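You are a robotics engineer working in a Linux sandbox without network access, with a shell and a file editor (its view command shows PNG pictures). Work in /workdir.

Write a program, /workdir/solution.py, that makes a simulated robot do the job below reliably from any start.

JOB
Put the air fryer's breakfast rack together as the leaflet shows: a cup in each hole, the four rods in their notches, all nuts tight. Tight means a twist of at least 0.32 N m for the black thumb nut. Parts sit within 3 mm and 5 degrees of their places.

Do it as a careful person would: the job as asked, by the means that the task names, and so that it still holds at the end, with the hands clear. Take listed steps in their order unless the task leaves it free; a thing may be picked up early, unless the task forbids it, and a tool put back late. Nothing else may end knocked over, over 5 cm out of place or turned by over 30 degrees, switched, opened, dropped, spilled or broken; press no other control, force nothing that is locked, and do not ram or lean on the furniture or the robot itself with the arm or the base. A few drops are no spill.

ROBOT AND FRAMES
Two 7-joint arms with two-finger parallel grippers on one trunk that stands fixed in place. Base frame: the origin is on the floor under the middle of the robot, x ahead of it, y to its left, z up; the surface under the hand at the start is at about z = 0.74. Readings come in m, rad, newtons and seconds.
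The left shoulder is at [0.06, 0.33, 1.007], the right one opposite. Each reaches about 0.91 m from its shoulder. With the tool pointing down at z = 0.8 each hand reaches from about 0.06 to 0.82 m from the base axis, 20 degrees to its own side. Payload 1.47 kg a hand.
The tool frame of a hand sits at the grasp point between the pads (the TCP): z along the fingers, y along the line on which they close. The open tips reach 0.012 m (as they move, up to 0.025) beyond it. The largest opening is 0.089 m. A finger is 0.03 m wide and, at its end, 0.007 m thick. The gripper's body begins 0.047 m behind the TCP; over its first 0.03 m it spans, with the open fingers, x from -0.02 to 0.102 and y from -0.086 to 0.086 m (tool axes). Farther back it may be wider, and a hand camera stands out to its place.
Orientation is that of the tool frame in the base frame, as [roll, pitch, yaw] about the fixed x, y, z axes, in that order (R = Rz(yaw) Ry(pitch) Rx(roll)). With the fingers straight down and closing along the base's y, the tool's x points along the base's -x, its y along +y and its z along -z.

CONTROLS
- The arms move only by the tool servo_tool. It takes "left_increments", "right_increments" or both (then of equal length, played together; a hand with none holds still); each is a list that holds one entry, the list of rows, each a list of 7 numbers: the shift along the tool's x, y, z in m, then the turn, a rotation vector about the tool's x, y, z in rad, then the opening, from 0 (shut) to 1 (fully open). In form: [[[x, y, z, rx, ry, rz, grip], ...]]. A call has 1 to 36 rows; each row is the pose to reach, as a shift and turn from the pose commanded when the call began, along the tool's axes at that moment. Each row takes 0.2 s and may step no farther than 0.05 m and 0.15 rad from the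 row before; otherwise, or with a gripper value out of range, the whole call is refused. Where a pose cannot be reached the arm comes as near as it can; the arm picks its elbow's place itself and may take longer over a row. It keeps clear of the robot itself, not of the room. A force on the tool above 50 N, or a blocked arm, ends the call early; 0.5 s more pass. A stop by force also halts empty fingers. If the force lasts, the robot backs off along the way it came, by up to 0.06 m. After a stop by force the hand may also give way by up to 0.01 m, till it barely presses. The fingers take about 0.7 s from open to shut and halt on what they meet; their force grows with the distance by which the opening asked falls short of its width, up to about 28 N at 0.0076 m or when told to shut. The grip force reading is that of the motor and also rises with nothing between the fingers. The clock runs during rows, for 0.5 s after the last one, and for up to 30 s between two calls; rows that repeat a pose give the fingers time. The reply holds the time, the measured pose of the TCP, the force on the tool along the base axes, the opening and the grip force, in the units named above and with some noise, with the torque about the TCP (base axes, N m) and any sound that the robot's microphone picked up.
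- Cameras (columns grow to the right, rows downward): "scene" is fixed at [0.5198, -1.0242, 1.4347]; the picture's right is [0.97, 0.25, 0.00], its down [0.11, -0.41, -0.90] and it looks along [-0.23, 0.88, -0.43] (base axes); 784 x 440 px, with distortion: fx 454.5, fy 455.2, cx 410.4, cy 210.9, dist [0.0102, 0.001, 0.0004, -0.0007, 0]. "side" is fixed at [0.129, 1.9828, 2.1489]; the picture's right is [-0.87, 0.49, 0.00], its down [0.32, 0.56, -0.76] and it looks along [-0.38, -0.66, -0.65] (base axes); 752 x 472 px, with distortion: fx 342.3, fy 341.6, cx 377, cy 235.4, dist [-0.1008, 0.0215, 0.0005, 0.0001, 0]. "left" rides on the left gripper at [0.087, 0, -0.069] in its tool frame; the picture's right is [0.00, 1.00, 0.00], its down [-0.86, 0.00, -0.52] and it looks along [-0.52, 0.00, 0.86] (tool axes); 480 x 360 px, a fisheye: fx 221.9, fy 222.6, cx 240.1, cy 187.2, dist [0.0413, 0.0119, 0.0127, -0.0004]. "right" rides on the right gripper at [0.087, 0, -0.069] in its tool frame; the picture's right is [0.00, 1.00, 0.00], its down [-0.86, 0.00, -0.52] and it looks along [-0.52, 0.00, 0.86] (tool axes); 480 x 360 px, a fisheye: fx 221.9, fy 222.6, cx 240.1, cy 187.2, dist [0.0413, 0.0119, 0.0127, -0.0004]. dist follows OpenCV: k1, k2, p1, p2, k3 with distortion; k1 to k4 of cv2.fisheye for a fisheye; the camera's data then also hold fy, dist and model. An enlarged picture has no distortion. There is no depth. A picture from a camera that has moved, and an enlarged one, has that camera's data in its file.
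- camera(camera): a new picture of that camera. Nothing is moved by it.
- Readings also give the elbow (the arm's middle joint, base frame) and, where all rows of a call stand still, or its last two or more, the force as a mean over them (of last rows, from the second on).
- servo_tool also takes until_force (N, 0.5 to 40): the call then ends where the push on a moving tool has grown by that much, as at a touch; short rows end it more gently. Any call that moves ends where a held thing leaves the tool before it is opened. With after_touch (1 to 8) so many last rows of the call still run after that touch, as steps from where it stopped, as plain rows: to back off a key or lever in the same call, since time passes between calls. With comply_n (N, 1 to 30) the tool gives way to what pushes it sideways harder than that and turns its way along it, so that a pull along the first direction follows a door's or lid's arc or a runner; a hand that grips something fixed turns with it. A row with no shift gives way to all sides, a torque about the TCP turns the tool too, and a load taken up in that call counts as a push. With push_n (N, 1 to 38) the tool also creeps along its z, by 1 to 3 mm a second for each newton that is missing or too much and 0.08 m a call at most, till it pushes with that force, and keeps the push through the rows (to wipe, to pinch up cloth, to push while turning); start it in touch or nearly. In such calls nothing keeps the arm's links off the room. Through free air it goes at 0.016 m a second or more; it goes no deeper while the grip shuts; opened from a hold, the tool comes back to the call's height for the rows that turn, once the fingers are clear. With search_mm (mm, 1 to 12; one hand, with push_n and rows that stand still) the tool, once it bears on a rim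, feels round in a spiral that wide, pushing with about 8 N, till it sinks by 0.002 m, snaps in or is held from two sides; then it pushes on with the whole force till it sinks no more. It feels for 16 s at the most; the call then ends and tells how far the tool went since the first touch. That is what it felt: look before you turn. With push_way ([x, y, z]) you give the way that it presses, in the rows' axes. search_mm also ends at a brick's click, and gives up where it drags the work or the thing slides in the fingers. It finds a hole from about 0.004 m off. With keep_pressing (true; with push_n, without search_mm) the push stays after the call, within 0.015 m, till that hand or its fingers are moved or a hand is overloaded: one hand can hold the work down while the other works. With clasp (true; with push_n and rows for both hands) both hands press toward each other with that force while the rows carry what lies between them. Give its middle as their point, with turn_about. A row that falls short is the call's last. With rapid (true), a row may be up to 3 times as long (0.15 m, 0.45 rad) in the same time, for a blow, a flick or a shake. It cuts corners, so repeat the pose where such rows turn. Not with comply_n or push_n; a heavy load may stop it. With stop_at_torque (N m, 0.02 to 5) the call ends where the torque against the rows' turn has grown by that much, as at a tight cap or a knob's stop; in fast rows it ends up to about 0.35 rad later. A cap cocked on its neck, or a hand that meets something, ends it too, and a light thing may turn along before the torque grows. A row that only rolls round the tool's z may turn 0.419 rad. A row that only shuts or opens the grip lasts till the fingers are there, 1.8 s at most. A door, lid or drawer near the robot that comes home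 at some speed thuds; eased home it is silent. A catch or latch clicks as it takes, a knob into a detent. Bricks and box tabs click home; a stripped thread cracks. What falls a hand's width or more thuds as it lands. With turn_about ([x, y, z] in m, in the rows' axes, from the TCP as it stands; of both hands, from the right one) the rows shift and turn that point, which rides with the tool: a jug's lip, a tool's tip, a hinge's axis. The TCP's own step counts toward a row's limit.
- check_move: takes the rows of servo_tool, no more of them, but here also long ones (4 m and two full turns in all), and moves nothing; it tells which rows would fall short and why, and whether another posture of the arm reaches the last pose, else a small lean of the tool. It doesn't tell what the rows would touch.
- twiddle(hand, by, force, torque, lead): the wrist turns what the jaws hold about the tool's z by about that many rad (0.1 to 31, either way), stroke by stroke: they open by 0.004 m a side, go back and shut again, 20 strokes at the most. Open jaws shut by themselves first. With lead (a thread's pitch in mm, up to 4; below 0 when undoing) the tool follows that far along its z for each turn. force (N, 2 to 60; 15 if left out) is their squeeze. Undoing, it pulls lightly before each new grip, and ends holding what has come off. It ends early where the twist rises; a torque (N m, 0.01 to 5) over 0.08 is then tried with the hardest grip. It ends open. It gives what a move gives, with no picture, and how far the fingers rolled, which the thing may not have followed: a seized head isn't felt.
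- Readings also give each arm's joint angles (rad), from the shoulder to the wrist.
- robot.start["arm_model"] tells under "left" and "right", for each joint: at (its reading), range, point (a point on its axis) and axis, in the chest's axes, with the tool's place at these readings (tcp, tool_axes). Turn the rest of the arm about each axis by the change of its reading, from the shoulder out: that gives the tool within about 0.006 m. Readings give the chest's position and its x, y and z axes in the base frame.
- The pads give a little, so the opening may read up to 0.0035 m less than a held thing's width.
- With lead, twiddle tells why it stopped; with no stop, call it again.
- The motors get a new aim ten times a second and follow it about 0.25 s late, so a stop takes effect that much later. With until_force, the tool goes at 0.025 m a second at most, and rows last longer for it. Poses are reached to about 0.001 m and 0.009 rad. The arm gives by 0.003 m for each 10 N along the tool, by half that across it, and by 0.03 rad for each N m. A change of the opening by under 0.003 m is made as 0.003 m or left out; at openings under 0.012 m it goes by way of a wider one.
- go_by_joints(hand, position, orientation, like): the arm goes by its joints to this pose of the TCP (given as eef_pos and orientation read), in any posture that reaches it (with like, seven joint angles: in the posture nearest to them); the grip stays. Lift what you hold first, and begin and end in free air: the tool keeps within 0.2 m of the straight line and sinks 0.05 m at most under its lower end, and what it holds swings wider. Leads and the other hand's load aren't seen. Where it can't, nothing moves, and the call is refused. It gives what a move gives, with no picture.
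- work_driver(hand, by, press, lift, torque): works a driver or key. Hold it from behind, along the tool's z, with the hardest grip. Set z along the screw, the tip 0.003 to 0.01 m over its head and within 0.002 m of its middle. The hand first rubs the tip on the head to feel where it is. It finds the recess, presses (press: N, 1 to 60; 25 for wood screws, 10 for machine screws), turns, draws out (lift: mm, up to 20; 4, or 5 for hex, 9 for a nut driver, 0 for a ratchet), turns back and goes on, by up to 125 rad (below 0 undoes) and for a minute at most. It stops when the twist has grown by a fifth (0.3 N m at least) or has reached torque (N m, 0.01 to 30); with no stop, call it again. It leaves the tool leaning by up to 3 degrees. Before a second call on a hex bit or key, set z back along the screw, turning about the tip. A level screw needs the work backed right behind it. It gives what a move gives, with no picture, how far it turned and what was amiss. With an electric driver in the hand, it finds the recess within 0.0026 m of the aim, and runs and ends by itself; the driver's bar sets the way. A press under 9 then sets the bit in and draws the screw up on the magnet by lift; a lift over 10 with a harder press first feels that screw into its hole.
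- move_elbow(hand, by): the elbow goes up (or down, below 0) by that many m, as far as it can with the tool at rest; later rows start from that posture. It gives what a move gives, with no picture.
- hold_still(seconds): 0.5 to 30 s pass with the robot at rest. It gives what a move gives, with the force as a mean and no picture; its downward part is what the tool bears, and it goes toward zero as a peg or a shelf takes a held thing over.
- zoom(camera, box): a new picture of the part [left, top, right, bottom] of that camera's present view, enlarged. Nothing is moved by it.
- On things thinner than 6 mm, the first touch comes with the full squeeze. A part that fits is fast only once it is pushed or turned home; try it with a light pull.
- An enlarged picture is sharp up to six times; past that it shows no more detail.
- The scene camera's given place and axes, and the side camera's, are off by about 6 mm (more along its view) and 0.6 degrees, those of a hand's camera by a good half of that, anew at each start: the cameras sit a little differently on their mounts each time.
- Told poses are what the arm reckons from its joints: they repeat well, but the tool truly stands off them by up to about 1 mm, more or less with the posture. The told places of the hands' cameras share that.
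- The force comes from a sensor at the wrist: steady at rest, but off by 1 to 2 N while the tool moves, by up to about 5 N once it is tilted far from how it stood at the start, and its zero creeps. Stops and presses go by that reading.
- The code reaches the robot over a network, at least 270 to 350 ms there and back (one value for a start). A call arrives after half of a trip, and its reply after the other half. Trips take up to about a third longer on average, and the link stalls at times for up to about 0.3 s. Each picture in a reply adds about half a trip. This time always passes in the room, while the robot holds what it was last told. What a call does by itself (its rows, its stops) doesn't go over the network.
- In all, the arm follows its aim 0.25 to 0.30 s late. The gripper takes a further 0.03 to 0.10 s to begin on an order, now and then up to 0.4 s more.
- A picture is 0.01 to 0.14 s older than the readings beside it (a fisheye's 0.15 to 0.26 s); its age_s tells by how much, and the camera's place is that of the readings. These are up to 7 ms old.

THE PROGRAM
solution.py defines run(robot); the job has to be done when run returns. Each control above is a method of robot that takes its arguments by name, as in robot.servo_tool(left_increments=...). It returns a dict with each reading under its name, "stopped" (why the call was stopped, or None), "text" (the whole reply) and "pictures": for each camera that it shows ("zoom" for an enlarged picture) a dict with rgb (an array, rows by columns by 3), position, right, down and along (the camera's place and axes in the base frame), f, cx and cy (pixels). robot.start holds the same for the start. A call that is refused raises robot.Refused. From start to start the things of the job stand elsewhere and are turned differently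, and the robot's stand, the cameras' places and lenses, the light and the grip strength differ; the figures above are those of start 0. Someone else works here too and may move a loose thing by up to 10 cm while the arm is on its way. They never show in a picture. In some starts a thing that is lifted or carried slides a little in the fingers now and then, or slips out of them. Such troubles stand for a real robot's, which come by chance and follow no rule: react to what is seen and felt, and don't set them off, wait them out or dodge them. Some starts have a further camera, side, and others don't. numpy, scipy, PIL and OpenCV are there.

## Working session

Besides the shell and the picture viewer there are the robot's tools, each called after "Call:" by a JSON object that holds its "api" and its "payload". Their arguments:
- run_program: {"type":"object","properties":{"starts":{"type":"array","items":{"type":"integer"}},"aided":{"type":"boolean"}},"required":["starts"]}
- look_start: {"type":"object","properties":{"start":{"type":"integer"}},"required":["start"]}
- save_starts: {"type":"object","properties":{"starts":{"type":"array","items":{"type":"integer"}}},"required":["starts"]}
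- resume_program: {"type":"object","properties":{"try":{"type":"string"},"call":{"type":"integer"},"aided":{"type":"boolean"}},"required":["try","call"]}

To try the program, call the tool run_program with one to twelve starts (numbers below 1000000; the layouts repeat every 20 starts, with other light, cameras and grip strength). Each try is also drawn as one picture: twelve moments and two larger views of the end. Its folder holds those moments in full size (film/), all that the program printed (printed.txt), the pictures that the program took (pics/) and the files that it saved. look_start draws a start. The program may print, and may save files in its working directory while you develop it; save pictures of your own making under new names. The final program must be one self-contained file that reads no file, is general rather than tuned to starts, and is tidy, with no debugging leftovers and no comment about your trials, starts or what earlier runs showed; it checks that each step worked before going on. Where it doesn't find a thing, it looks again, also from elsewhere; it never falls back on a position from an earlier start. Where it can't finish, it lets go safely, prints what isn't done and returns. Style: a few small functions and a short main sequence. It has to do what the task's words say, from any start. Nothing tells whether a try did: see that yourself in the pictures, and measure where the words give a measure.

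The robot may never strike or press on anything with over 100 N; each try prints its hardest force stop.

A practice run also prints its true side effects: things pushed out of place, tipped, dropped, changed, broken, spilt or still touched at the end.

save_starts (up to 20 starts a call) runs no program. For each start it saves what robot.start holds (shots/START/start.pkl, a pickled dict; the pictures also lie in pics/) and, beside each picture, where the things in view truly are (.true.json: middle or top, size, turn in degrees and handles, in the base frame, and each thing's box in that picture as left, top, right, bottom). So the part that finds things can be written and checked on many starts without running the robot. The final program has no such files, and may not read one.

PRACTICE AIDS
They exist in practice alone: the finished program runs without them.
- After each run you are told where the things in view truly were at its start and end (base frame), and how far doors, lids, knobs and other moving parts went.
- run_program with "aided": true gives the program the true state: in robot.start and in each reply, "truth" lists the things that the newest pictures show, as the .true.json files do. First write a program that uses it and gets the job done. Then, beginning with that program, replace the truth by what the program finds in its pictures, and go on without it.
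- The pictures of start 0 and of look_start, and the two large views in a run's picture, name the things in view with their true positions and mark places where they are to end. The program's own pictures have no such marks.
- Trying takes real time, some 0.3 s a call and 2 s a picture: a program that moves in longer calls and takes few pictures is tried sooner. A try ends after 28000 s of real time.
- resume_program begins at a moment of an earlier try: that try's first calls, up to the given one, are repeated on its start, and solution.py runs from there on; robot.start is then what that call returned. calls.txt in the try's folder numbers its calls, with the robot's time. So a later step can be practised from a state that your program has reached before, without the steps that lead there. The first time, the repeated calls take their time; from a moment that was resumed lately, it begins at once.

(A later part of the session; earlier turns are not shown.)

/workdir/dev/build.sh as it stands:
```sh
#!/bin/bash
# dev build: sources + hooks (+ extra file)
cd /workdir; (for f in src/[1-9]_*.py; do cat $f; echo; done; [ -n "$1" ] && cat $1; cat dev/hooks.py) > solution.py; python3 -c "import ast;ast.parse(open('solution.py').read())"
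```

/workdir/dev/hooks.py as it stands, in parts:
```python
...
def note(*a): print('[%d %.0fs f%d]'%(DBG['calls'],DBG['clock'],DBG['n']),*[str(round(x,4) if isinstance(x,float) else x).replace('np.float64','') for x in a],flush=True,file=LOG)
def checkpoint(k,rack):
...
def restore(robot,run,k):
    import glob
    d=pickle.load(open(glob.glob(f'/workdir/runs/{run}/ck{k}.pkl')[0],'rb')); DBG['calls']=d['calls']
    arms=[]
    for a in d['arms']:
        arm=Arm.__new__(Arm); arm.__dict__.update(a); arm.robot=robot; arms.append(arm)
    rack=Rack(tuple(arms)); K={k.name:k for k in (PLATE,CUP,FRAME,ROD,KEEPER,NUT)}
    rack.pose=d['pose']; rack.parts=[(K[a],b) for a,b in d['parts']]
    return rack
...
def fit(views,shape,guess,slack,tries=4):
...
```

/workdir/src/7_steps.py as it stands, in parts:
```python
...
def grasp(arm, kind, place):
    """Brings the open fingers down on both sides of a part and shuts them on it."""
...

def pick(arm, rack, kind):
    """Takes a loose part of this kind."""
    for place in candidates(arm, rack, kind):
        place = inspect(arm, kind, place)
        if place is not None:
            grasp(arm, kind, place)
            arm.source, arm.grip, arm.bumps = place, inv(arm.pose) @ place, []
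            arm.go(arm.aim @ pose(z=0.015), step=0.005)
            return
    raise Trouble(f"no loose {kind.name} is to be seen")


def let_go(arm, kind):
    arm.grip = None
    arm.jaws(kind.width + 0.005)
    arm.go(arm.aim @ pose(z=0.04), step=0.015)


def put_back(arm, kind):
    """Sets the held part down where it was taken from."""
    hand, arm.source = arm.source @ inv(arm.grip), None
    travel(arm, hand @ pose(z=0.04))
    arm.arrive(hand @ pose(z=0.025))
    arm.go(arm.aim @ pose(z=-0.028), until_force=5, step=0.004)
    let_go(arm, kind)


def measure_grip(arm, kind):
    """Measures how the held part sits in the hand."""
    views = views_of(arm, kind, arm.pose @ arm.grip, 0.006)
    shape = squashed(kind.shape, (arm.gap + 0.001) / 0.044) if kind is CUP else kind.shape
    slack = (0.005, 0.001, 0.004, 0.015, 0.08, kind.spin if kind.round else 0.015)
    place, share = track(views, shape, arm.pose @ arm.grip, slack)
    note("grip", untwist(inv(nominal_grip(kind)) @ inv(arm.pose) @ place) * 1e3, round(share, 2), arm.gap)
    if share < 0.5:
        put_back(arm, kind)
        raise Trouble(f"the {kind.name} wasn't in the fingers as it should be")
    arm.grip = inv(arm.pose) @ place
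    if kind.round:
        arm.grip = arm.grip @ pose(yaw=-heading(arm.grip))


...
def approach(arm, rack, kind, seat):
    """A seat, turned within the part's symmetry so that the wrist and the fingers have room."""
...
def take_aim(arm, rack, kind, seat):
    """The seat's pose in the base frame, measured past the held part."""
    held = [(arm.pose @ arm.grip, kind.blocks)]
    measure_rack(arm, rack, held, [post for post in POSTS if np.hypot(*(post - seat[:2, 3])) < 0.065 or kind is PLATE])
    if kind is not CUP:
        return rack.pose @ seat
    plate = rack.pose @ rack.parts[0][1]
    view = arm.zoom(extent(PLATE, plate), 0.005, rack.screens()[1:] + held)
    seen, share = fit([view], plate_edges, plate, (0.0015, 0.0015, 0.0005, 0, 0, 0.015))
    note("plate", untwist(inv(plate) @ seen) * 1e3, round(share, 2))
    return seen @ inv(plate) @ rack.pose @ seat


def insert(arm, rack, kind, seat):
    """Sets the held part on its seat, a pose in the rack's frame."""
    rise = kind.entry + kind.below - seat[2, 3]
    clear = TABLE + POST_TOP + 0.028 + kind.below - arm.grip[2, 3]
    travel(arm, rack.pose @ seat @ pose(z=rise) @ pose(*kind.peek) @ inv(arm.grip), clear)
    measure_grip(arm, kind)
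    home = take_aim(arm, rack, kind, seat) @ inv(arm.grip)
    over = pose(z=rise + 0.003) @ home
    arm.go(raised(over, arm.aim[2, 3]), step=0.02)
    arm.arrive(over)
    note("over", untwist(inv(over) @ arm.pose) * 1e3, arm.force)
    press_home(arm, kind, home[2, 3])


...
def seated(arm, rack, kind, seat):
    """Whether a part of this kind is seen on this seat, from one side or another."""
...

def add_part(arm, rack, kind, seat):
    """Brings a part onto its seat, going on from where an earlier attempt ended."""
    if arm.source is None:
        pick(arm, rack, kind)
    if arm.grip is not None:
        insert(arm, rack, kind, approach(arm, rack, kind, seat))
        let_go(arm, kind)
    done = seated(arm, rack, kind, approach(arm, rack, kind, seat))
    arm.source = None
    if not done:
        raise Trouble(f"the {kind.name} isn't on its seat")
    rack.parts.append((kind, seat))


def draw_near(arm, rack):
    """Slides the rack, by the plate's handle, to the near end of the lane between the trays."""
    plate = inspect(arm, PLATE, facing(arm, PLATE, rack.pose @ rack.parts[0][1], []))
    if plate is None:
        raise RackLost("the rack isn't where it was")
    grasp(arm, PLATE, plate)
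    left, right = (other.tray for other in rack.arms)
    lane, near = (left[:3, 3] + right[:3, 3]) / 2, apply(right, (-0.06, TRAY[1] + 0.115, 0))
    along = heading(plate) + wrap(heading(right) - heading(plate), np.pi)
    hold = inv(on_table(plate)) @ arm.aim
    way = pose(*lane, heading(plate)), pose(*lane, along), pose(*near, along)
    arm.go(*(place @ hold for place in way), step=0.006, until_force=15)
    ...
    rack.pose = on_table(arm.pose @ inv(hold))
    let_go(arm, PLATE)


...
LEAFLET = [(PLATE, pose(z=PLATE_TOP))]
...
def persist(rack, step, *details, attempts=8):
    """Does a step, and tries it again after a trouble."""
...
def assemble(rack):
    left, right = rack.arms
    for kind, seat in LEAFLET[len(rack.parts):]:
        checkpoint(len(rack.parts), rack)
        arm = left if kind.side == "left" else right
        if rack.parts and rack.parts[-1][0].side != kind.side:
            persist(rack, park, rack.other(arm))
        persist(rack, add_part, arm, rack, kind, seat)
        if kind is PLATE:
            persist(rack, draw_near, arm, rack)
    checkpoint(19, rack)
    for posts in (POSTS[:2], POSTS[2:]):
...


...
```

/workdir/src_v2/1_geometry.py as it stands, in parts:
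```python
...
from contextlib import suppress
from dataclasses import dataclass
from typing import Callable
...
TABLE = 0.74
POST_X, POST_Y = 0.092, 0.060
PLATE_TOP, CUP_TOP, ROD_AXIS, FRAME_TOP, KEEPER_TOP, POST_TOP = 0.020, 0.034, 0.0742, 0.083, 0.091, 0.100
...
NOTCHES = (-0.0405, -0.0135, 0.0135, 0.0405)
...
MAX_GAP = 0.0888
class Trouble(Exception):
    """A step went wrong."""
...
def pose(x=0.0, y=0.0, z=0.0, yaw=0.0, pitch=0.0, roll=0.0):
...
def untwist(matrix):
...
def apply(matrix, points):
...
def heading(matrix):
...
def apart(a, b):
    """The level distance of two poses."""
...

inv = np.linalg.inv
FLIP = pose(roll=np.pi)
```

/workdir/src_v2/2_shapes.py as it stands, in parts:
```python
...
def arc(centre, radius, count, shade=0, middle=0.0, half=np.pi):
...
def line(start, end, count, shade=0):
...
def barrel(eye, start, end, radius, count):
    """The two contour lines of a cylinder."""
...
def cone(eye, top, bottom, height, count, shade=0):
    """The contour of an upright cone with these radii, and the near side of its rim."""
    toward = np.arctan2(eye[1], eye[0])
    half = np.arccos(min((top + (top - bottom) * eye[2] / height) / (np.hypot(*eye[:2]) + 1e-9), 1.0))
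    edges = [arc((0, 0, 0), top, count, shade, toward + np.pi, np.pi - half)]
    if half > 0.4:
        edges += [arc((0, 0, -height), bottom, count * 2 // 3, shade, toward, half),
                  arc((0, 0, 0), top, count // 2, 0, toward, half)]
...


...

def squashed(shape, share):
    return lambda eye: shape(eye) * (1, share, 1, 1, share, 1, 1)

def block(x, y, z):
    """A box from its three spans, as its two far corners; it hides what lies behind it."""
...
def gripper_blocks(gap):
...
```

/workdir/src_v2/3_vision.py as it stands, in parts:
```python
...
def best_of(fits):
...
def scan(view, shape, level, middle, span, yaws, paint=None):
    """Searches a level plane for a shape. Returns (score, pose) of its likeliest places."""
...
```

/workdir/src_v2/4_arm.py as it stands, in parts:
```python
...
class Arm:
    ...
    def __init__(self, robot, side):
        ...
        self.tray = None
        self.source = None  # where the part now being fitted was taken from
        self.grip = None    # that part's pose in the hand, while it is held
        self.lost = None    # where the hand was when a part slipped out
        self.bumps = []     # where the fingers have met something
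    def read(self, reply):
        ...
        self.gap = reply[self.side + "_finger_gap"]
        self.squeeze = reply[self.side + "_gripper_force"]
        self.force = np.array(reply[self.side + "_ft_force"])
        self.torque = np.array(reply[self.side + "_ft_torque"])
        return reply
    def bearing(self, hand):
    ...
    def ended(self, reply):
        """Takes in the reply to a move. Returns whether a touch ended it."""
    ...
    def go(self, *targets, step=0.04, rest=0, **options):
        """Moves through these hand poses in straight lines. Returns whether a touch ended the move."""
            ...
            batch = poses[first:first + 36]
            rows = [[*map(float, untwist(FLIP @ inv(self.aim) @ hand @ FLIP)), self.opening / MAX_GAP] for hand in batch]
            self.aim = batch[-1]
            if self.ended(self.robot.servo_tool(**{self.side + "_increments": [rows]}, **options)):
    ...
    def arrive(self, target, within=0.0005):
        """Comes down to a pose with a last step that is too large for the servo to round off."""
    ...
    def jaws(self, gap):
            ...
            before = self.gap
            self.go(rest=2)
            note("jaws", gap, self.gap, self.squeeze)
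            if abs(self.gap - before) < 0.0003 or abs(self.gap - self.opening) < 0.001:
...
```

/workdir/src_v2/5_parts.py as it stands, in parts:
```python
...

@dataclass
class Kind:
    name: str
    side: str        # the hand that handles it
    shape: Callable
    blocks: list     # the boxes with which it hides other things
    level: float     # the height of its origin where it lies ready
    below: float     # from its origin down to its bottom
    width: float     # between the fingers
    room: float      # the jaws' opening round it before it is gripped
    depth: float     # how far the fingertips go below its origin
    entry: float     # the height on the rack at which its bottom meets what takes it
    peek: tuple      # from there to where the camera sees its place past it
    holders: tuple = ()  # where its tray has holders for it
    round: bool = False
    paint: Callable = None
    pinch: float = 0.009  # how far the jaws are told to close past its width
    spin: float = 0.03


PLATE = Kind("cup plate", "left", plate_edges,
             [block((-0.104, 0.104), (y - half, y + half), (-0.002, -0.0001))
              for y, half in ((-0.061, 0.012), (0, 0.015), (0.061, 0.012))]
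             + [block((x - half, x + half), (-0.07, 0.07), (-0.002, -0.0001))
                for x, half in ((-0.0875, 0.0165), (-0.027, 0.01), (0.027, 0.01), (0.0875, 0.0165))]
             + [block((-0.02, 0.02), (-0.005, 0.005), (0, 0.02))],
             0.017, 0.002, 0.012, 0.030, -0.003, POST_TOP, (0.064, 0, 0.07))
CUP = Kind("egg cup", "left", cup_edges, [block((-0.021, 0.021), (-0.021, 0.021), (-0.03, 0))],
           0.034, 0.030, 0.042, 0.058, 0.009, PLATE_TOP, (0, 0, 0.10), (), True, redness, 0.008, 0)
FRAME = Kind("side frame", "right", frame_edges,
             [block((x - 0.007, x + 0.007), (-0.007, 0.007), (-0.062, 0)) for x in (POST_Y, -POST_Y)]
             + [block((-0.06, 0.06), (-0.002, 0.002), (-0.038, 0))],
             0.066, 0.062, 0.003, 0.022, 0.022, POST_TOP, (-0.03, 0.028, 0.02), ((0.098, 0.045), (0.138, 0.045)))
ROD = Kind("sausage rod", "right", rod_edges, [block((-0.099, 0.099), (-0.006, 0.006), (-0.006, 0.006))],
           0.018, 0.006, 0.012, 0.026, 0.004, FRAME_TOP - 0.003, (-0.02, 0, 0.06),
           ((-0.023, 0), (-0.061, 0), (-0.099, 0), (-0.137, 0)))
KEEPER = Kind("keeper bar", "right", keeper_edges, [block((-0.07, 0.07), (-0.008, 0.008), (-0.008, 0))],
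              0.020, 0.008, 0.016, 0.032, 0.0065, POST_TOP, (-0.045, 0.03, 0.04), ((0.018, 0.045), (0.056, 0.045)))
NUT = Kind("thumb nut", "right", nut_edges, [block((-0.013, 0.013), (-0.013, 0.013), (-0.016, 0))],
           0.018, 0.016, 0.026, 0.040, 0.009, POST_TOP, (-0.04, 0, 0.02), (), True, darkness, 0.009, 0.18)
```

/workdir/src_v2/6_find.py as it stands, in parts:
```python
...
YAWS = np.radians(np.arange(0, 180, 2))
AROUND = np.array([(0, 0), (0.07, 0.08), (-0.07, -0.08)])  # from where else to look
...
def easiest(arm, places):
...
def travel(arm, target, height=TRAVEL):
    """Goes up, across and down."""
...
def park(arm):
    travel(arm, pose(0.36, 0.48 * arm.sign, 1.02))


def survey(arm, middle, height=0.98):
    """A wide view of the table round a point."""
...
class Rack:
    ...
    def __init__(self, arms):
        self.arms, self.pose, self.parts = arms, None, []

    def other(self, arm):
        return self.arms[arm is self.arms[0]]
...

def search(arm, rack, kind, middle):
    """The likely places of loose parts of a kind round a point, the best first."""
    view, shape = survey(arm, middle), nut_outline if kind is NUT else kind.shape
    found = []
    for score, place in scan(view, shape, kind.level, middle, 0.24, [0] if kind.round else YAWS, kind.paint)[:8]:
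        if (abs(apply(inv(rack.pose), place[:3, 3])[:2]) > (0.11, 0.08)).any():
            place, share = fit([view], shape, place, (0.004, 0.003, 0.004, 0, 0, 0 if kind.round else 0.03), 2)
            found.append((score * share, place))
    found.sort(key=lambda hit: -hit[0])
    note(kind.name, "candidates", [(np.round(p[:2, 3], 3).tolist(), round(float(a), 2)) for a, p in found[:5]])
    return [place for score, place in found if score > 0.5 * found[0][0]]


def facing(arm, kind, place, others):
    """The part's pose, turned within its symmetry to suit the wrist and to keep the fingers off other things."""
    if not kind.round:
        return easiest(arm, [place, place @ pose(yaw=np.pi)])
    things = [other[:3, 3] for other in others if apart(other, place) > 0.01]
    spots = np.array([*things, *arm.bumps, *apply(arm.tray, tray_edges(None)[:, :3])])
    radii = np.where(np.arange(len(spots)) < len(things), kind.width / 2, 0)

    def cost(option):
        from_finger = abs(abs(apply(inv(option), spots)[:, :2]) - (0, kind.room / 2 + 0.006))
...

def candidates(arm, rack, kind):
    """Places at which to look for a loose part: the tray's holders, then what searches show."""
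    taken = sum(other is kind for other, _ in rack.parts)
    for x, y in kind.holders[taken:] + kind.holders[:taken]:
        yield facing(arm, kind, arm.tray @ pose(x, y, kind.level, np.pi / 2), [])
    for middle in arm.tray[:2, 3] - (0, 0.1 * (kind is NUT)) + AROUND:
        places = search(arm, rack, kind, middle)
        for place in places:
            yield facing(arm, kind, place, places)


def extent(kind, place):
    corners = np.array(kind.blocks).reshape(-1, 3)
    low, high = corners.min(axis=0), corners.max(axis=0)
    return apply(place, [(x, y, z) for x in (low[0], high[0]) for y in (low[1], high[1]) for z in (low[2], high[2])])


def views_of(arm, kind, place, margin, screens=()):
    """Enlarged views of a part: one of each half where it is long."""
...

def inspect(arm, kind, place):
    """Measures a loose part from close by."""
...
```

View /tmp/a.png

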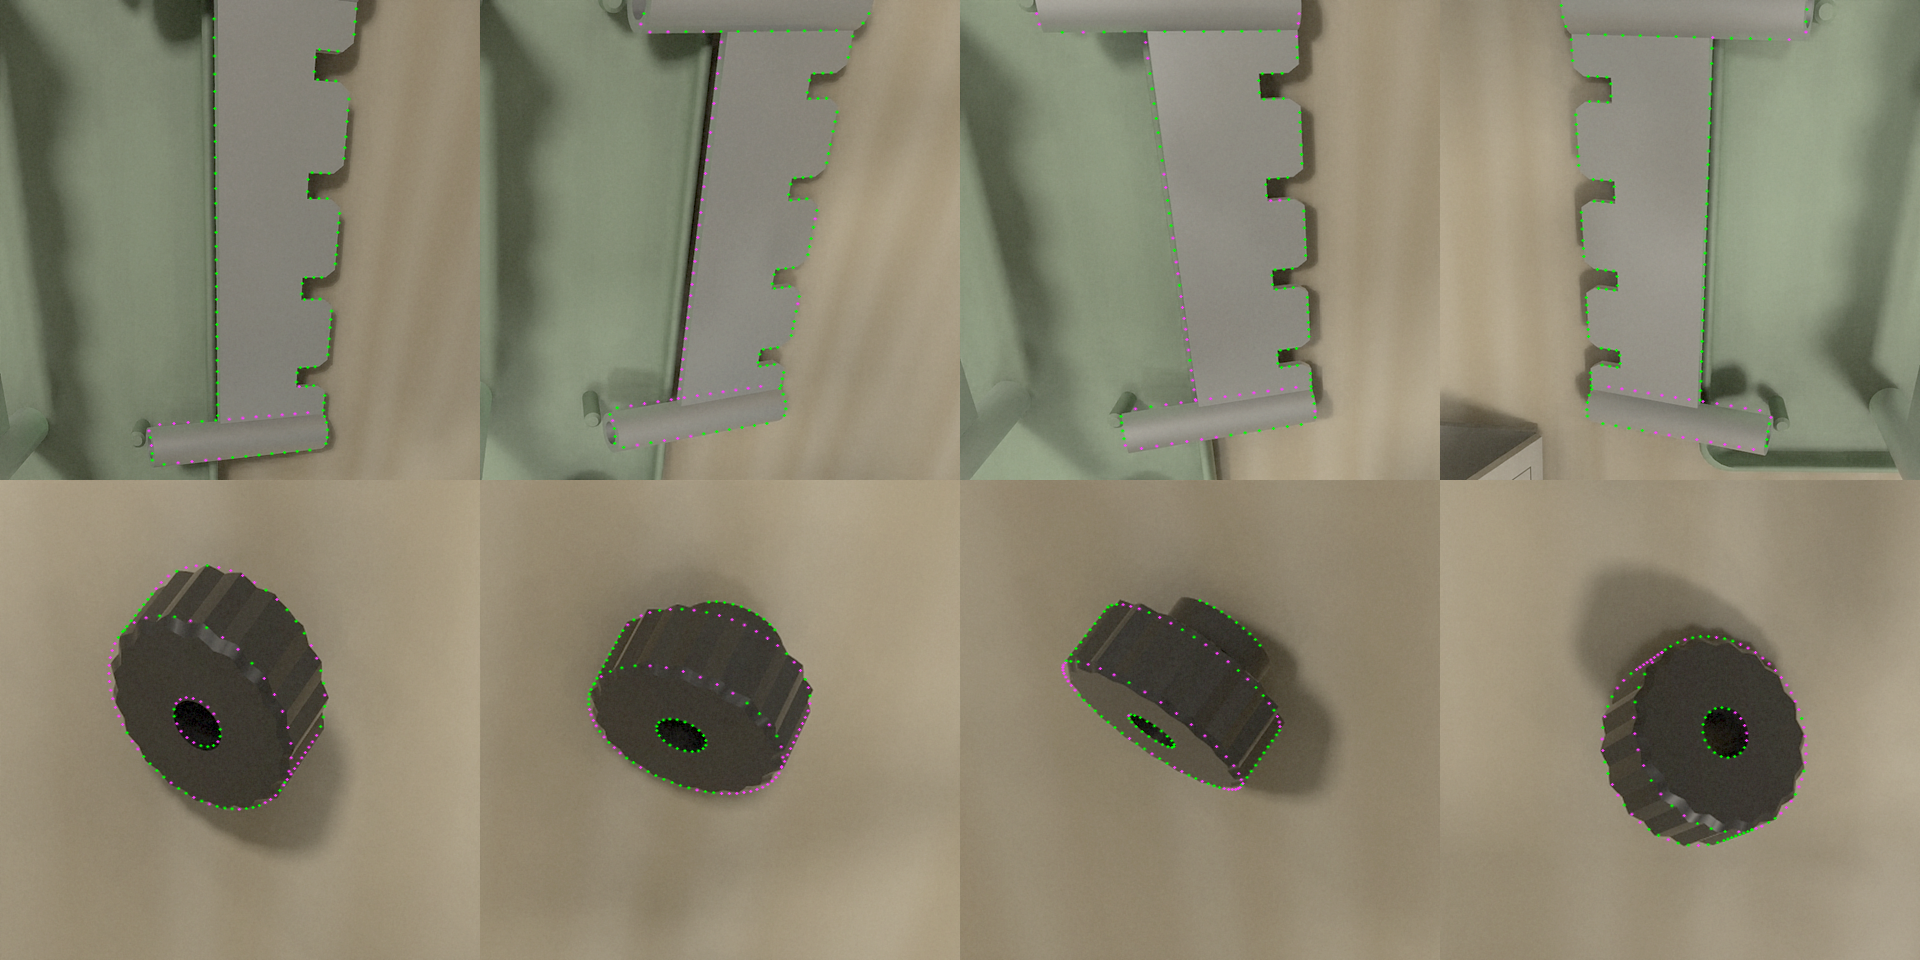

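```bash
cd /workdir && cat > /tmp/ed.py <<'EOF'
def sub(f,a,b):
    p='/workdir/src/'+f; s=open(p).read(); assert s.count(a)==1,(f,a,s.count(a)); open(p,'w').write(s.replace(a,b))
EOF
cat > /tmp/e1.py <<'EOF'
exec(open('/tmp/ed.py').read())
sub('1_geometry.py','''inv = np.linalg.inv
''','''def tipped(place):
    return place[2, 2] < 0.8


inv = np.linalg.inv
''')
sub('2_shapes.py','''    edges = [arc((0, 0, 0), top, count, shade, toward + np.pi, np.pi - half)]
    if half > 0.4:
''','''    edges = [arc((0, 0, 0), top, count, shade, toward + np.pi, np.pi - half)] if eye[2] > 0 else []
    if half > 0.4 or not edges:
''')
sub('2_shapes.py','''    half = np.arccos(min((top + (top - bottom) * eye[2] / height) / (np.hypot(*eye[:2]) + 1e-9), 1.0))
''','''    half = np.arccos(np.clip((top + (top - bottom) * eye[2] / height) / (np.hypot(*eye[:2]) + 1e-9), -1, 1))
''')
sub('2_shapes.py','''def squashed(shape, share):
''','''def tipped_cup_edges(eye):
    return cone(eye, 0.022, 0.0171, 0.030, 36)


def tipped_frame_edges(eye):
    y = np.copysign(0.0015, eye[1])
    edges = [line((-0.053, y, -0.038), (0.053, y, -0.038), 24)]
    for x in (POST_Y, -POST_Y):
        edges.append(barrel(eye, (x, 0, -0.002), (x, 0, -0.060), 0.0065, 10))
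        edges += [arc((x, 0, z), 0.0065, 5, 0, np.arctan2(eye[1], eye[0] - x), 1.0) for z in (0, -0.062)]
    for x in NOTCHES:
        edges.append(line((x - 0.003, y, -0.011), (x + 0.003, y, -0.011), 2))
        for s in (1, -1):
            edges += [line((x + s * 0.0055, y, 0), (x + s * 0.013, y, 0), 3),
                      line((x + s * 0.0031, y, -0.003), (x + s * 0.0031, y, -0.011), 3)]
    return np.vstack(edges)


def tipped_keeper_edges(eye):
    y = np.copysign(0.008, eye[1])
    edges = [line((x, y, 0), (x, y, -0.008), 6) for x in (0.07, -0.07)]
    for z, far in ((0, eye[2] > 0), (-0.008, eye[2] < -0.008)):
        edges.append(line((-0.07, -y if far else y, z), (0.07, -y if far else y, z), 30))
        if far:
            edges += [line((x, y, z), (x, -y, z), 3) for x in (0.07, -0.07)]
    return np.vstack(edges)


def tipped_nut_edges(eye):
    edges, above = [cone(eye, 0.0127, 0.0127, 0.0094, 36)], eye[2] / np.linalg.norm(eye)
    if above > 0.2:
        edges.append(arc((0, 0, 0), 0.00327, 20))
    if above < 0.55:
        edges.append(arc((0, 0, -0.016), 0.0068, 10, 0, np.arctan2(eye[1], eye[0]), 0.8))
    return np.vstack(edges)


def on_its_side(shape):
    return lambda eye: shape(eye[[0, 2, 1]])[:, [0, 2, 1, 3, 5, 4, 6]]


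def squashed(shape, share):
''')
sub('4_arm.py','''        self.squeeze = reply[self.side + "_gripper_force"]
        self.force = np.array(reply[self.side + "_ft_force"])
''','''        self.squeeze = reply[self.side + "_gripper_force"]  # dev
        self.force = np.array(reply[self.side + "_ft_force"])  # dev
''')
sub('4_arm.py','''        self.source = None  # where the part now being fitted was taken from
        self.grip = None    # that part's pose in the hand, while it is held
''','''        self.grip = None    # the held part's pose in the hand
        self.source = None  # where that part can be put back
''')
sub('4_arm.py','''            rows = [[*map(float, untwist(FLIP @ inv(self.aim) @ hand @ FLIP)), self.opening / MAX_GAP] for hand in batch]
''','''            moves = [untwist(FLIP @ inv(self.aim) @ hand @ FLIP) for hand in batch]
            rows = [[*map(float, move), self.opening / MAX_GAP] for move in moves]
''')
sub('4_arm.py','''            self.go(rest=2)
''','''            self.go(rest=4 if self.opening < self.gap else 2)
''')
s=open('/workdir/src/5_parts.py').read()
s=s[:s.index('@dataclass')]+'''@dataclass
class Kind:
    name: str
    side: str        # the hand that handles it
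    shape: Callable
    blocks: list     # the boxes with which it hides other things
    level: float     # the height of its origin where it lies ready
    below: float     # from its origin down to its bottom
    width: float     # between the fingers
    room: float      # the jaws' opening round it before it is gripped
    depth: float     # how far the fingertips go below its origin
    entry: float     # the height on the rack at which its bottom meets what takes it
    peek: tuple      # from there to where the camera sees its place past it
    holders: tuple = ()  # where its tray has holders for it
    tipped_shape: Callable = None
    round: bool = False
    paint: Callable = None
    pinch: float = 0.009  # how far the jaws are told to close past its width
    spin: float = 0.03    # the slack in its turn when its shape is fitted

    def shape_for(self, place):
        return self.tipped_shape if tipped(place) else self.shape


PLATE = Kind("cup plate", "left", plate_edges,
             [block((-0.104, 0.104), (y - half, y + half), (-0.002, -0.0001))
              for y, half in ((-0.061, 0.012), (0, 0.015), (0.061, 0.012))]
             + [block((x - half, x + half), (-0.07, 0.07), (-0.002, -0.0001))
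                for x, half in ((-0.0875, 0.0165), (-0.027, 0.01), (0.027, 0.01), (0.0875, 0.0165))]
             + [block((-0.02, 0.02), (-0.005, 0.005), (0, 0.02))],
             0.017, 0.002, 0.012, 0.030, -0.003, POST_TOP, (0.064, 0, 0.07))
CUP = Kind("egg cup", "left", cup_edges, [block((-0.021, 0.021), (-0.021, 0.021), (-0.03, 0))],
           0.034, 0.030, 0.042, 0.058, 0.009, PLATE_TOP, (0, 0, 0.10),
           tipped_shape=tipped_cup_edges, round=True, paint=redness, pinch=0.008, spin=0)
FRAME = Kind("side frame", "right", frame_edges,
             [block((x - 0.007, x + 0.007), (-0.007, 0.007), (-0.062, 0)) for x in (POST_Y, -POST_Y)]
             + [block((-0.06, 0.06), (-0.002, 0.002), (-0.038, 0))],
             0.066, 0.062, 0.003, 0.022, 0.022, POST_TOP, (-0.03, 0.028, 0.02),
             holders=((0.098, 0.045), (0.138, 0.045)), tipped_shape=tipped_frame_edges)
ROD = Kind("sausage rod", "right", rod_edges, [block((-0.099, 0.099), (-0.006, 0.006), (-0.006, 0.006))],
           0.018, 0.006, 0.012, 0.026, 0.004, FRAME_TOP - 0.003, (-0.02, 0, 0.06),
           holders=((-0.023, 0), (-0.061, 0), (-0.099, 0), (-0.137, 0)))
KEEPER = Kind("keeper bar", "right", keeper_edges, [block((-0.07, 0.07), (-0.008, 0.008), (-0.008, 0))],
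              0.020, 0.008, 0.016, 0.032, 0.0065, POST_TOP, (-0.045, 0.03, 0.04),
              holders=((0.018, 0.045), (0.056, 0.045)), tipped_shape=tipped_keeper_edges)
NUT = Kind("thumb nut", "right", nut_edges, [block((-0.013, 0.013), (-0.013, 0.013), (-0.016, 0))],
           0.018, 0.016, 0.026, 0.040, 0.009, POST_TOP, (-0.04, 0, 0.02),
           tipped_shape=tipped_nut_edges, round=True, paint=darkness, spin=0.18)
'''
open('/workdir/src/5_parts.py','w').write(s)
sub('1_geometry.py','from dataclasses import dataclass','from dataclasses import dataclass, replace')
sub('6_find.py','''    travel(arm, pose(0.36, 0.48 * arm.sign, 1.02))
''','''    aside = pose(0.36, 0.48 * arm.sign, 1.02)
    if np.linalg.norm(arm.aim - aside) > 0.02:
        travel(arm, aside)
''')
sub('6_find.py','''        self.arms, self.pose, self.parts = arms, None, []
''','''        self.arms, self.pose, self.parts = arms, None, []
        self.unchecked = False  # whether a part may have been left on the next seat
''')
s=open('/workdir/src/6_find.py').read()
s=s[:s.index('def search(')]+'''def search(arm, rack, kind, middle):
    """The likely places of loose parts of a kind round a point, the best first."""
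    view, found = survey(arm, middle), []
    ways = [(nut_outline if kind is NUT else kind.shape, kind.level, [0] if kind.round else YAWS, 0)]
    if kind.tipped_shape and not kind.round:
        ways.append((on_its_side(kind.tipped_shape), 0.016, np.r_[YAWS, YAWS + np.pi], -np.pi / 2))
    slack = (0.004, 0.003, 0.004, 0, 0, 0) if kind.round else (0.004, 0.003, 0.008, 0.1, 0.05, 0.03)
    for shape, level, yaws, roll in ways:
        for score, place in scan(view, shape, level, middle, 0.24, yaws, kind.paint)[:8]:
            if (abs(apply(inv(rack.pose), place[:3, 3])[:2]) > (0.11, 0.08)).any():
                place, share = fit([view], shape, place, slack, 2)
                found.append((score * share, place @ pose(roll=roll)))
    found.sort(key=lambda hit: -hit[0])
    note(kind.name, "candidates", [(np.round(p[:2, 3], 3).tolist(), round(np.degrees(heading(p))), "T" * int(tipped(p)), round(float(a), 2)) for a, p in found[:7]])
    return [place for score, place in found[:7] if score > 0.5 * found[0][0]]


def facing(arm, kind, place, others):
    """The part's pose, turned within its symmetry to suit the wrist and to keep the fingers off other things."""
    if not kind.round:
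        return place if tipped(place) else easiest(arm, [place, place @ pose(yaw=np.pi)])
'''+s[s.index('    things = [other'):s.index('def candidates')]+'''def candidates(arm, rack, kind):
    """Places at which to look for a loose part: where one has fallen, the tray's holders, then all round."""
    lost, arm.lost = arm.lost, None
    if lost is not None:
        places = search(arm, rack, kind, lost[:2, 3])
        for place in sorted(places, key=lambda place: apart(place, lost))[:3]:
            yield facing(arm, kind, place, places)
    taken = sum(other is kind for other, _ in rack.parts)
    for x, y in kind.holders[taken:] + kind.holders[:taken]:
        yield facing(arm, kind, arm.tray @ pose(x, y, kind.level, np.pi / 2), [])
    for middle in arm.tray[:2, 3] - (0, 0.1 * (kind is NUT)) + AROUND:
        places = search(arm, rack, kind, middle)
        for place in places:
            yield facing(arm, kind, place, places)


'''+s[s.index('def extent'):s.index('def inspect')]+'''def hover(arm, place, aside=0.0):
    """Brings the camera close over a place."""
    height = max(place[2, 3] + 0.1, TABLE + 0.145)
    travel(arm, pose(*place[:2, 3], height, heading(place)) @ pose(-0.02, aside), TABLE + 0.15)


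def inspect(arm, kind, place, screens=()):
    """Measures a part that sits about as expected. Returns None if it doesn't."""
    hover(arm, place)
    views = views_of(arm, kind, place, 0.008, screens)
    seen, share = fit(views, kind.shape, place, (0.005, 0.004, 0.004, 0, 0, kind.spin))
    note(kind.name, "seen at", seen[:3, 3] * 1e3, np.degrees(heading(seen)).round(1), round(share, 2))
    if share > 0.7:
        return pose(*seen[:3, 3], heading(place)) if kind.round else seen
    return None


def examine(arm, kind, place, screens=()):
    """Measures, from two sides, a part that may lie askew or have tipped over. Returns None if there is none."""
    views, guesses, slack = [], [place], (0.008, 0.008, 0.008, 0.2, 0.1, 0.1)
    for aside in (0.04, -0.04):
        hover(arm, place, aside)
        views += views_of(arm, kind, place, 0.02, screens)
    if kind.round:
        slack = (0.4 * kind.below, 0.4 * kind.below, 0.4 * kind.below, 0.25, 0.2, 0)
        guesses += [place @ pose(0, 0, -0.4 * kind.below, yaw, tilt) @ pose(z=0.4 * kind.below)
                    for tilt in (0.8, 1.5) for yaw in np.arange(12) * np.pi / 6]
    seen, _ = best_of(fit(views, kind.shape_for(guess), guess, slack, 2) for guess in guesses)
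    seen, share = fit(views, kind.shape_for(guesses[-1]), seen, np.array(slack) / 3)
    note(kind.name, "examined", seen[:3, 3] * 1e3, np.degrees(Rotation.from_matrix(seen[:3, :3]).as_euler("xyz")).round(1), round(share, 2))
    if share > 0.62:
        return pose(*seen[:3, 3], heading(place)) if kind.round and not tipped(seen) else seen
    return None


def locate(arm, kind, place):
    seen = inspect(arm, kind, place) if place[2, 2] > 0.99 else None
    return examine(arm, kind, place) if seen is None else seen
'''
open('/workdir/src/6_find.py','w').write(s)
sub('7_steps.py','''def pick(arm, rack, kind):
    """Takes a loose part of this kind."""
    for place in candidates(arm, rack, kind):
        place = inspect(arm, kind, place)
        if place is not None:
            grasp(arm, kind, place)
            arm.source, arm.grip, arm.bumps = place, inv(arm.pose) @ place, []
            arm.go(arm.aim @ pose(z=0.015), step=0.005)
            return
''','''def grasp_tipped(arm, kind, place):
    """Grips a round part across its axis, or a long one near its end, between its top and its bottom."""
    if kind.round:
        hold = pose(*apply(place, (0, 0, -0.35 * kind.below)), np.arctan2(place[1, 2], place[0, 2]))
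        return grasp(arm, kind, hold @ pose(0.008, 0, 0.002))
    _, face, bottom = kind.blocks[-1][0]
    lying = replace(kind, width=-bottom, room=0.016 - bottom, depth=0.0035 - face)
    grasp(arm, lying, place @ pose(0.036, face, bottom / 2, roll=np.pi / 2))


def pick(arm, rack, kind):
    """Takes a loose part of this kind."""
    for place in candidates(arm, rack, kind):
        place = locate(arm, kind, place)
        if place is not None:
            (grasp_tipped if tipped(place) else grasp)(arm, kind, place)
            arm.source, arm.grip, arm.bumps = place, inv(arm.pose) @ place, []
            arm.go(arm.aim @ pose(z=0.015), step=0.005)
            return
''')
sub('7_steps.py','''    arm.jaws(kind.width + 0.005)
''','''    arm.jaws(max(kind.width, arm.gap) + 0.005)
''')
sub('7_steps.py','''    hand, arm.source = arm.source @ inv(arm.grip), None
''','''    hand = arm.source @ inv(arm.grip)
''')
sub('7_steps.py','''def measure_grip(arm, kind):
''','''def stand_up(arm, kind):
    """Tilts the hand till the held round part is near upright, and sets that down on a bare spot of the tray."""
    spot = arm.tray @ pose(0.07 * arm.sign)
    hand = pose(*spot[:3, 3], arm.bearing(spot), -min(np.arccos(arm.grip[2, 2]), 0.9))
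    travel(arm, pose(z=0.08) @ hand)
    arm.go(pose(z=0.025) @ hand, until_force=4, step=0.004)
    note("stood", (arm.pose[2, 3] - TABLE) * 1e3, arm.force)
    let_go(arm, kind)
    arm.lost = spot


def hand_over(arm, taker, kind):
    """Turns the held long part upright in the air, where the other hand takes it from above."""
    place = pose(0.44, -0.06, 0.98)
    travel(arm, place @ pose(roll=-np.pi / 2) @ inv(arm.grip))
    arm.go(place @ inv(arm.grip), step=0.01, rest=2)
    note("offered", untwist(inv(place) @ arm.pose @ arm.grip) * 1e3, arm.gap)
    place = examine(taker, kind, arm.pose @ arm.grip @ pose(yaw=np.pi), [(arm.pose, gripper_blocks(arm.gap))])
    if place is None:
        park(taker)
        put_back(arm, kind)
        raise Trouble(f"the {kind.name} wasn't in the fingers as it should be")
    grasp(taker, kind, place @ pose(0.02))
    taker.source, taker.grip = taker.tray @ pose(-0.07, 0, kind.below + 0.004, np.pi / 2), inv(taker.pose) @ place
    let_go(arm, kind)
    arm.go(arm.aim @ pose(z=0.08))
    park(arm)


def measure_grip(arm, kind):
''')
sub('7_steps.py','''    arm.arrive(over)
''','''    arm.arrive(over)
    rack.unchecked = True
''')
s=open('/workdir/src/7_steps.py').read()
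s=s[:s.index('def add_part')]+'''def take(rack, kind):
    """Gets a part of this kind upright into a hand, unless one holds it already. Returns that arm."""
    for _ in range(4):
        arm = max(rack.arms, key=lambda arm: (arm.grip is not None, arm.side == kind.side))
        park(rack.other(arm))
        if arm.grip is None and not rack.unchecked:
            pick(arm, rack, kind)
        if arm.grip is None or not tipped(arm.grip):
            return arm
        if kind.round:
            stand_up(arm, kind)
        else:
            hand_over(arm, rack.other(arm), kind)
    raise Trouble(f"the {kind.name} doesn't stay upright")


def add_part(rack, kind, seat):
    """Brings a part onto its seat, going on from where an earlier attempt ended."""
    arm = take(rack, kind)
    if arm.grip is not None:
        insert(arm, rack, kind, approach(arm, rack, kind, seat))
        let_go(arm, kind)
    done = seated(arm, rack, kind, approach(arm, rack, kind, seat))
    rack.unchecked = False
    if not done:
        raise Trouble(f"the {kind.name} isn't on its seat")
    rack.parts.append((kind, seat))


'''+s[s.index('def draw_near'):]
open('/workdir/src/7_steps.py','w').write(s)
sub('7_steps.py','''    left, right = rack.arms
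    for kind, seat in LEAFLET[len(rack.parts):]:
        checkpoint(len(rack.parts), rack)
        arm = left if kind.side == "left" else right
        if rack.parts and rack.parts[-1][0].side != kind.side:
            persist(rack, park, rack.other(arm))
        persist(rack, add_part, arm, rack, kind, seat)
        if kind is PLATE:
            persist(rack, draw_near, arm, rack)
''','''    for kind, seat in LEAFLET[len(rack.parts):]:
        checkpoint(len(rack.parts), rack)
        persist(rack, add_part, rack, kind, seat)
        if kind is PLATE:
            persist(rack, draw_near, rack.arms[0], rack)
''')
sub('7_steps.py','''    seen, share = fit([view], plate_edges, plate, (0.0015, 0.0015, 0.0005, 0, 0, 0.015))
    note("plate", untwist(inv(plate) @ seen) * 1e3, round(share, 2))
''','''    seen, _ = fit([view], plate_edges, plate, (0.0015, 0.0015, 0.0005, 0, 0, 0.015))
    note("plate", untwist(inv(plate) @ seen) * 1e3, round(_, 2))
''')
EOF
python3 /tmp/e1.py && sed -i "s/arm=Arm.__new__(Arm); arm.__dict__.update(a)/arm=Arm.__new__(Arm); arm.lost=None; arm.__dict__.update(a)/" dev/hooks.py && dev/res.sh 029_start31 t303
```

```text
029_start31 303
```

Call:
{"api": "resume_program", "payload": {"try": "029_start31", "call": 303}}

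```text
start 31: the program ran to its end; ended at 1686 s after 557 calls; force stops 0; side effects: none; picture: runs/034_start31/film.png
truly, at the start (base frame, m): rack base middle [0.491, 0.133, 0.79], turned 72.0 degrees; cup plate middle [0.55, 0.415, 0.766], turned -90.0 degrees; egg cup middle [0.425, 0.491, 0.759], turned -90.0 degrees; egg cup middle [0.425, 0.415, 0.759], turned -90.0 degrees; egg cup middle [0.425, 0.339, 0.759], turned -90.0 degrees; egg cup middle [0.351, 0.491, 0.759], turned -90.0 degrees; egg cup middle [0.351, 0.415, 0.759], turned -90.0 degrees; egg cup middle [0.351, 0.339, 0.759], turned -90.0 degrees; side frame middle [0.613, -0.11, 0.775], turned -90.0 degrees; keeper bar middle [0.531, -0.11, 0.756], turned -90.0 degrees; side frame middle [0.573, -0.11, 0.775], turned -90.0 degrees; keeper bar middle [0.493, -0.11, 0.756], turned -90.0 degrees; sausage rod middle [0.453, -0.155, 0.758], turned 0.0 degrees; sausage rod middle [0.415, -0.155, 0.758], turned 0.0 degrees; sausage rod middle [0.377, -0.155, 0.758], turned 0.0 degrees; sausage rod middle [0.339, -0.155, 0.758], turned 0.0 degrees
truly, at the end (base frame, m): rack base middle [0.416, 0.09, 0.79], turned -1.0 degrees; cup plate middle [0.416, 0.089, 0.769], turned -1.0 degrees; egg cup middle [0.417, 0.12, 0.759], turned 130.0 degrees; egg cup middle [0.47, 0.12, 0.759], turned 75.0 degrees; egg cup middle [0.362, 0.058, 0.759], turned -92.0 degrees; egg cup middle [0.415, 0.056, 0.759], turned 151.0 degrees; egg cup middle [0.469, 0.055, 0.759], turned 72.0 degrees; egg cup middle [0.364, 0.122, 0.759], turned -92.0 degrees; side frame middle [0.325, 0.091, 0.792], turned -91.0 degrees; keeper bar middle [0.325, 0.092, 0.827], turned -91.0 degrees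; side frame middle [0.509, 0.088, 0.792], turned -91.0 degrees; keeper bar middle [0.508, 0.089, 0.827], turned -91.0 degrees; sausage rod middle [0.415, 0.049, 0.814], turned -91.0 degrees; sausage rod middle [0.416, 0.075, 0.814], turned -91.0 degrees; sausage rod middle [0.417, 0.102, 0.814], turned -91.0 degrees; sausage rod middle [0.418, 0.13, 0.814], turned -91.0 degrees
real 1363
```

```bash
cd /workdir && grep -vE "jaws|TEXT" runs/034_start31/log.txt | head -50 | cut -c1-260; grep -E "twists" runs/034_start31/log.txt | grep -c . ; grep -E "TROUBLE|REFUSED" runs/034_start31/log.txt | cut -c1-200
```

```text
[305 479s f0] === step 8 real 199
[308 482s f13] side frame candidates [([0.566, -0.1], 96, 'T', 0.56), ([0.768, 0.027], 96, 'T', 0.35), ([0.774, 0.054], -84, 'T', 0.33), ([0.797, 0.079], 17, '', 0.26), ([0.796, 0.088], 10, 'T', 0.24), ([0.476, -0.124], 82, '', 0.24), ([0.415, -0.127], 82, '',
[317 495s f15] side frame examined [567.33 -99.84 756.54] [-90.5  -6.   95.8] 0.92
[322 506s f15] gripped 0.0381 22.7 [1.1 0.4 3. ] [ 0.19 -0.09  0.91  3.68 -2.16  1.49]
[327 518s f15] offered [ 0.49  0.02  0.12  0.12  1.48 -4.83] 0.0381
[335 527s f17] side frame examined [441.34 -60.52 980.29] [ -0.2  -0.2 180. ] 0.93
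[340 538s f17] gripped 0.0027 25.6 [-1.   1.2  0. ] [ 0.35 -0.33 -0.11 -2.01 -0.07  1.83]
[349 550s f18] grip [-19.9    0.3   -4.8    3.27 -69.    -0.24] 0.87 0.0027
[352 550s f19] rack [ 1.07 -0.56 -0.19 -0.    0.    2.03] 0.81
[354 557s f19] over [ 0.14  0.07 -0.07 -1.64 -3.02  4.6 ] [-0.3  0.1 -0.1]
[355 562s f19] down 5 -0.0761 [-0.2  0.4  0.7] [-0.01  0.    0.02]
[363 571s f20] side frame seated [-0.02  0.41 -0.25  1.59 -1.33  4.04] 0.81
[363 571s f20] === step 9 real 263
[370 582s f21] sausage rod seen at [ 452.03 -154.61  758.22] 90.0 0.96
[375 592s f21] gripped 0.0117 22.4 [0.7 0.5 0.8] [-0.13 -0.39  0.14  3.59  2.   -1.47]
[381 600s f22] grip [-0.17 -0.42 -1.14 -3.59  0.63 -1.1 ] 0.84 0.0117
[382 600s f23] rack [-1.29  0.24 -0.21 -0.   -0.   -1.5 ] 0.88
[384 605s f23] over [-0.19  0.12  0.51  2.   -1.38 -2.65] [0.5 0.5 0.4]
[385 607s f23] down 5 -0.2848 [0.7 0.4 1.1] [-0.07  0.1   0.03]
[393 615s f24] sausage rod seated [ 0.34  0.85 -0.   -0.   -0.01 -0.1 ] 0.89
[393 615s f24] === step 10 real 285
[397 621s f25] sausage rod seen at [ 413.87 -154.56  758.05] 90.0 0.93
[402 630s f25] gripped 0.0117 20.4 [0.3 0.6 1. ] [-0.18 -0.3  -0.1   1.6  -3.    2.35]
[408 638s f26] grip [-0.44 -0.17 -0.39 -1.59  3.71  0.91] 0.87 0.0117
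[409 638s f27] rack [ 0.    0.27 -0.23 -0.   -0.    0.62] 0.83
[413 646s f27] over [ 0.32  0.15 -0.14 -0.01  1.71 -2.26] [0.1 0.8 0.4]
[414 648s f27] down 5 0.0626 [0.2 0.6 0.9] [-0.08  0.01  0.  ]
[422 656s f28] sausage rod seated [ 0.29  0.69  0.13 -0.    0.02 -2.78] 0.94
[422 656s f28] === step 11 real 309
[426 662s f29] sausage rod seen at [ 376.06 -154.73  758.11] 90.0 0.86
[431 672s f29] gripped 0.0117 20.5 [0.5 0.4 1.1] [-0.41 -0.31  0.25  1.6   2.   -3.75]
[437 679s f30] grip [ 0.29  0.03 -0.95 -1.6   0.23 -0.02] 0.86 0.0117
[438 679s f31] rack [ 0.13  0.08 -0.18 -0.   -0.   -0.59] 0.85
[440 685s f31] over [ 0.29 -0.03 -0.59 -2.19 -3.77  1.41] [-0.1  0.6  0.5]
[441 686s f31] down 5 -0.1925 [0.  0.  4.4] [-0.15  0.19  0.04]
[449 695s f32] sausage rod seated [ 0.31 -0.83 -0.1  -0.   -0.15  1.78] 0.86
[449 695s f32] === step 12 real 332
[453 700s f33] sausage rod seen at [ 337.68 -154.72  758.28] 90.0 0.9
[458 710s f33] gripped 0.0117 20.9 [-0.3  0.6  1.1] [ 0.17 -0.63 -0.72 -5.59 -2.    0.55]
[464 718s f34] grip [-0.52 -0.07 -0.21  5.59  2.74 -0.56] 0.85 0.0117
[465 718s f35] rack [-0.18 -0.41 -0.05 -0.   -0.    0.53] 0.85
[469 726s f35] over [ 0.67 -0.07  0.34  4.    0.74 -1.67] [0.  0.5 0.8]
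[470 728s f35] down 5 -0.2587 [-0.4  0.7  1.3] [-0.11 -0.06  0.03]
[478 736s f36] sausage rod seated [ 0.68  0.21  0.04 -0.    0.15  0.1 ] 0.78
[478 736s f36] === step 13 real 357
[482 742s f37] keeper bar seen at [ 492.24 -109.82  759.92] 90.1 0.95
[487 751s f37] gripped 0.0159 22.3 [-0.2  0.4  1.1] [-0.27 -0.26 -0.02 -0.41  5.    2.09]
[493 759s f38] grip [-0.2   0.14 -0.    0.98 -5.17 -0.45] 0.99 0.0159
[496 759s f39] rack [ 0.21  0.13  0.05 -0.   -0.    0.14] 0.82
[498 766s f39] over [ 0.15 -0.07 -0.1  -0.61 -0.17 -0.49] [-0.3  0.3  0.5]
4
```

```bash
cd /workdir && sed -i 's/grasp(taker, kind, place @ pose(0.02))/grasp(taker, kind, place @ pose(0.01))/' src/7_steps.py && cat > dev/x_inject.py <<'EOF'
INJ={'p':{'cup plate':.5,'egg cup':.3,'side frame':.8,'sausage rod':.5,'keeper bar':.8,'thumb nut':.7},'done':set(),'rng':None,'seed':1}
_pick=pick
def pick(arm,rack,kind):
    _pick(arm,rack,kind)
    if INJ['rng'] is None: INJ['rng']=np.random.default_rng([INJ['seed'],int(abs(arm.mount[0,3])*1e7)])
    rng=INJ['rng']; k=len(rack.parts)
    if k in INJ['done']: return
    INJ['done'].add(k)
    if rng.random()>INJ['p'][kind.name]: return
    s=.3 if kind is PLATE else 1.5 if kind.round else 1
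    t=np.clip(rng.normal(0,1,5),-1.6,1.6)*(.012,.012,.2,.15*s,.25*s); h=rng.uniform(.04,.07)
    arm.go(pose(z=h)@arm.aim); arm.go(arm.aim@pose(t[0],t[1],0,*t[2:]))
    arm.grip=None; arm.opening=kind.width+.02; arm.go(arm.aim@pose(z=.03),rest=4); arm.lost=arm.pose
    note('INJECTED',kind.name,t,h)
    raise Trouble('dropped '+kind.name)
def tighten_pair(rack,posts): pass
_persist=persist
def persist(rack,step,*d,attempts=8): return _persist(rack,step,*d,attempts=min(attempts,5))
EOF
dev/build.sh dev/x_inject.py
```

```text
(no output)
```

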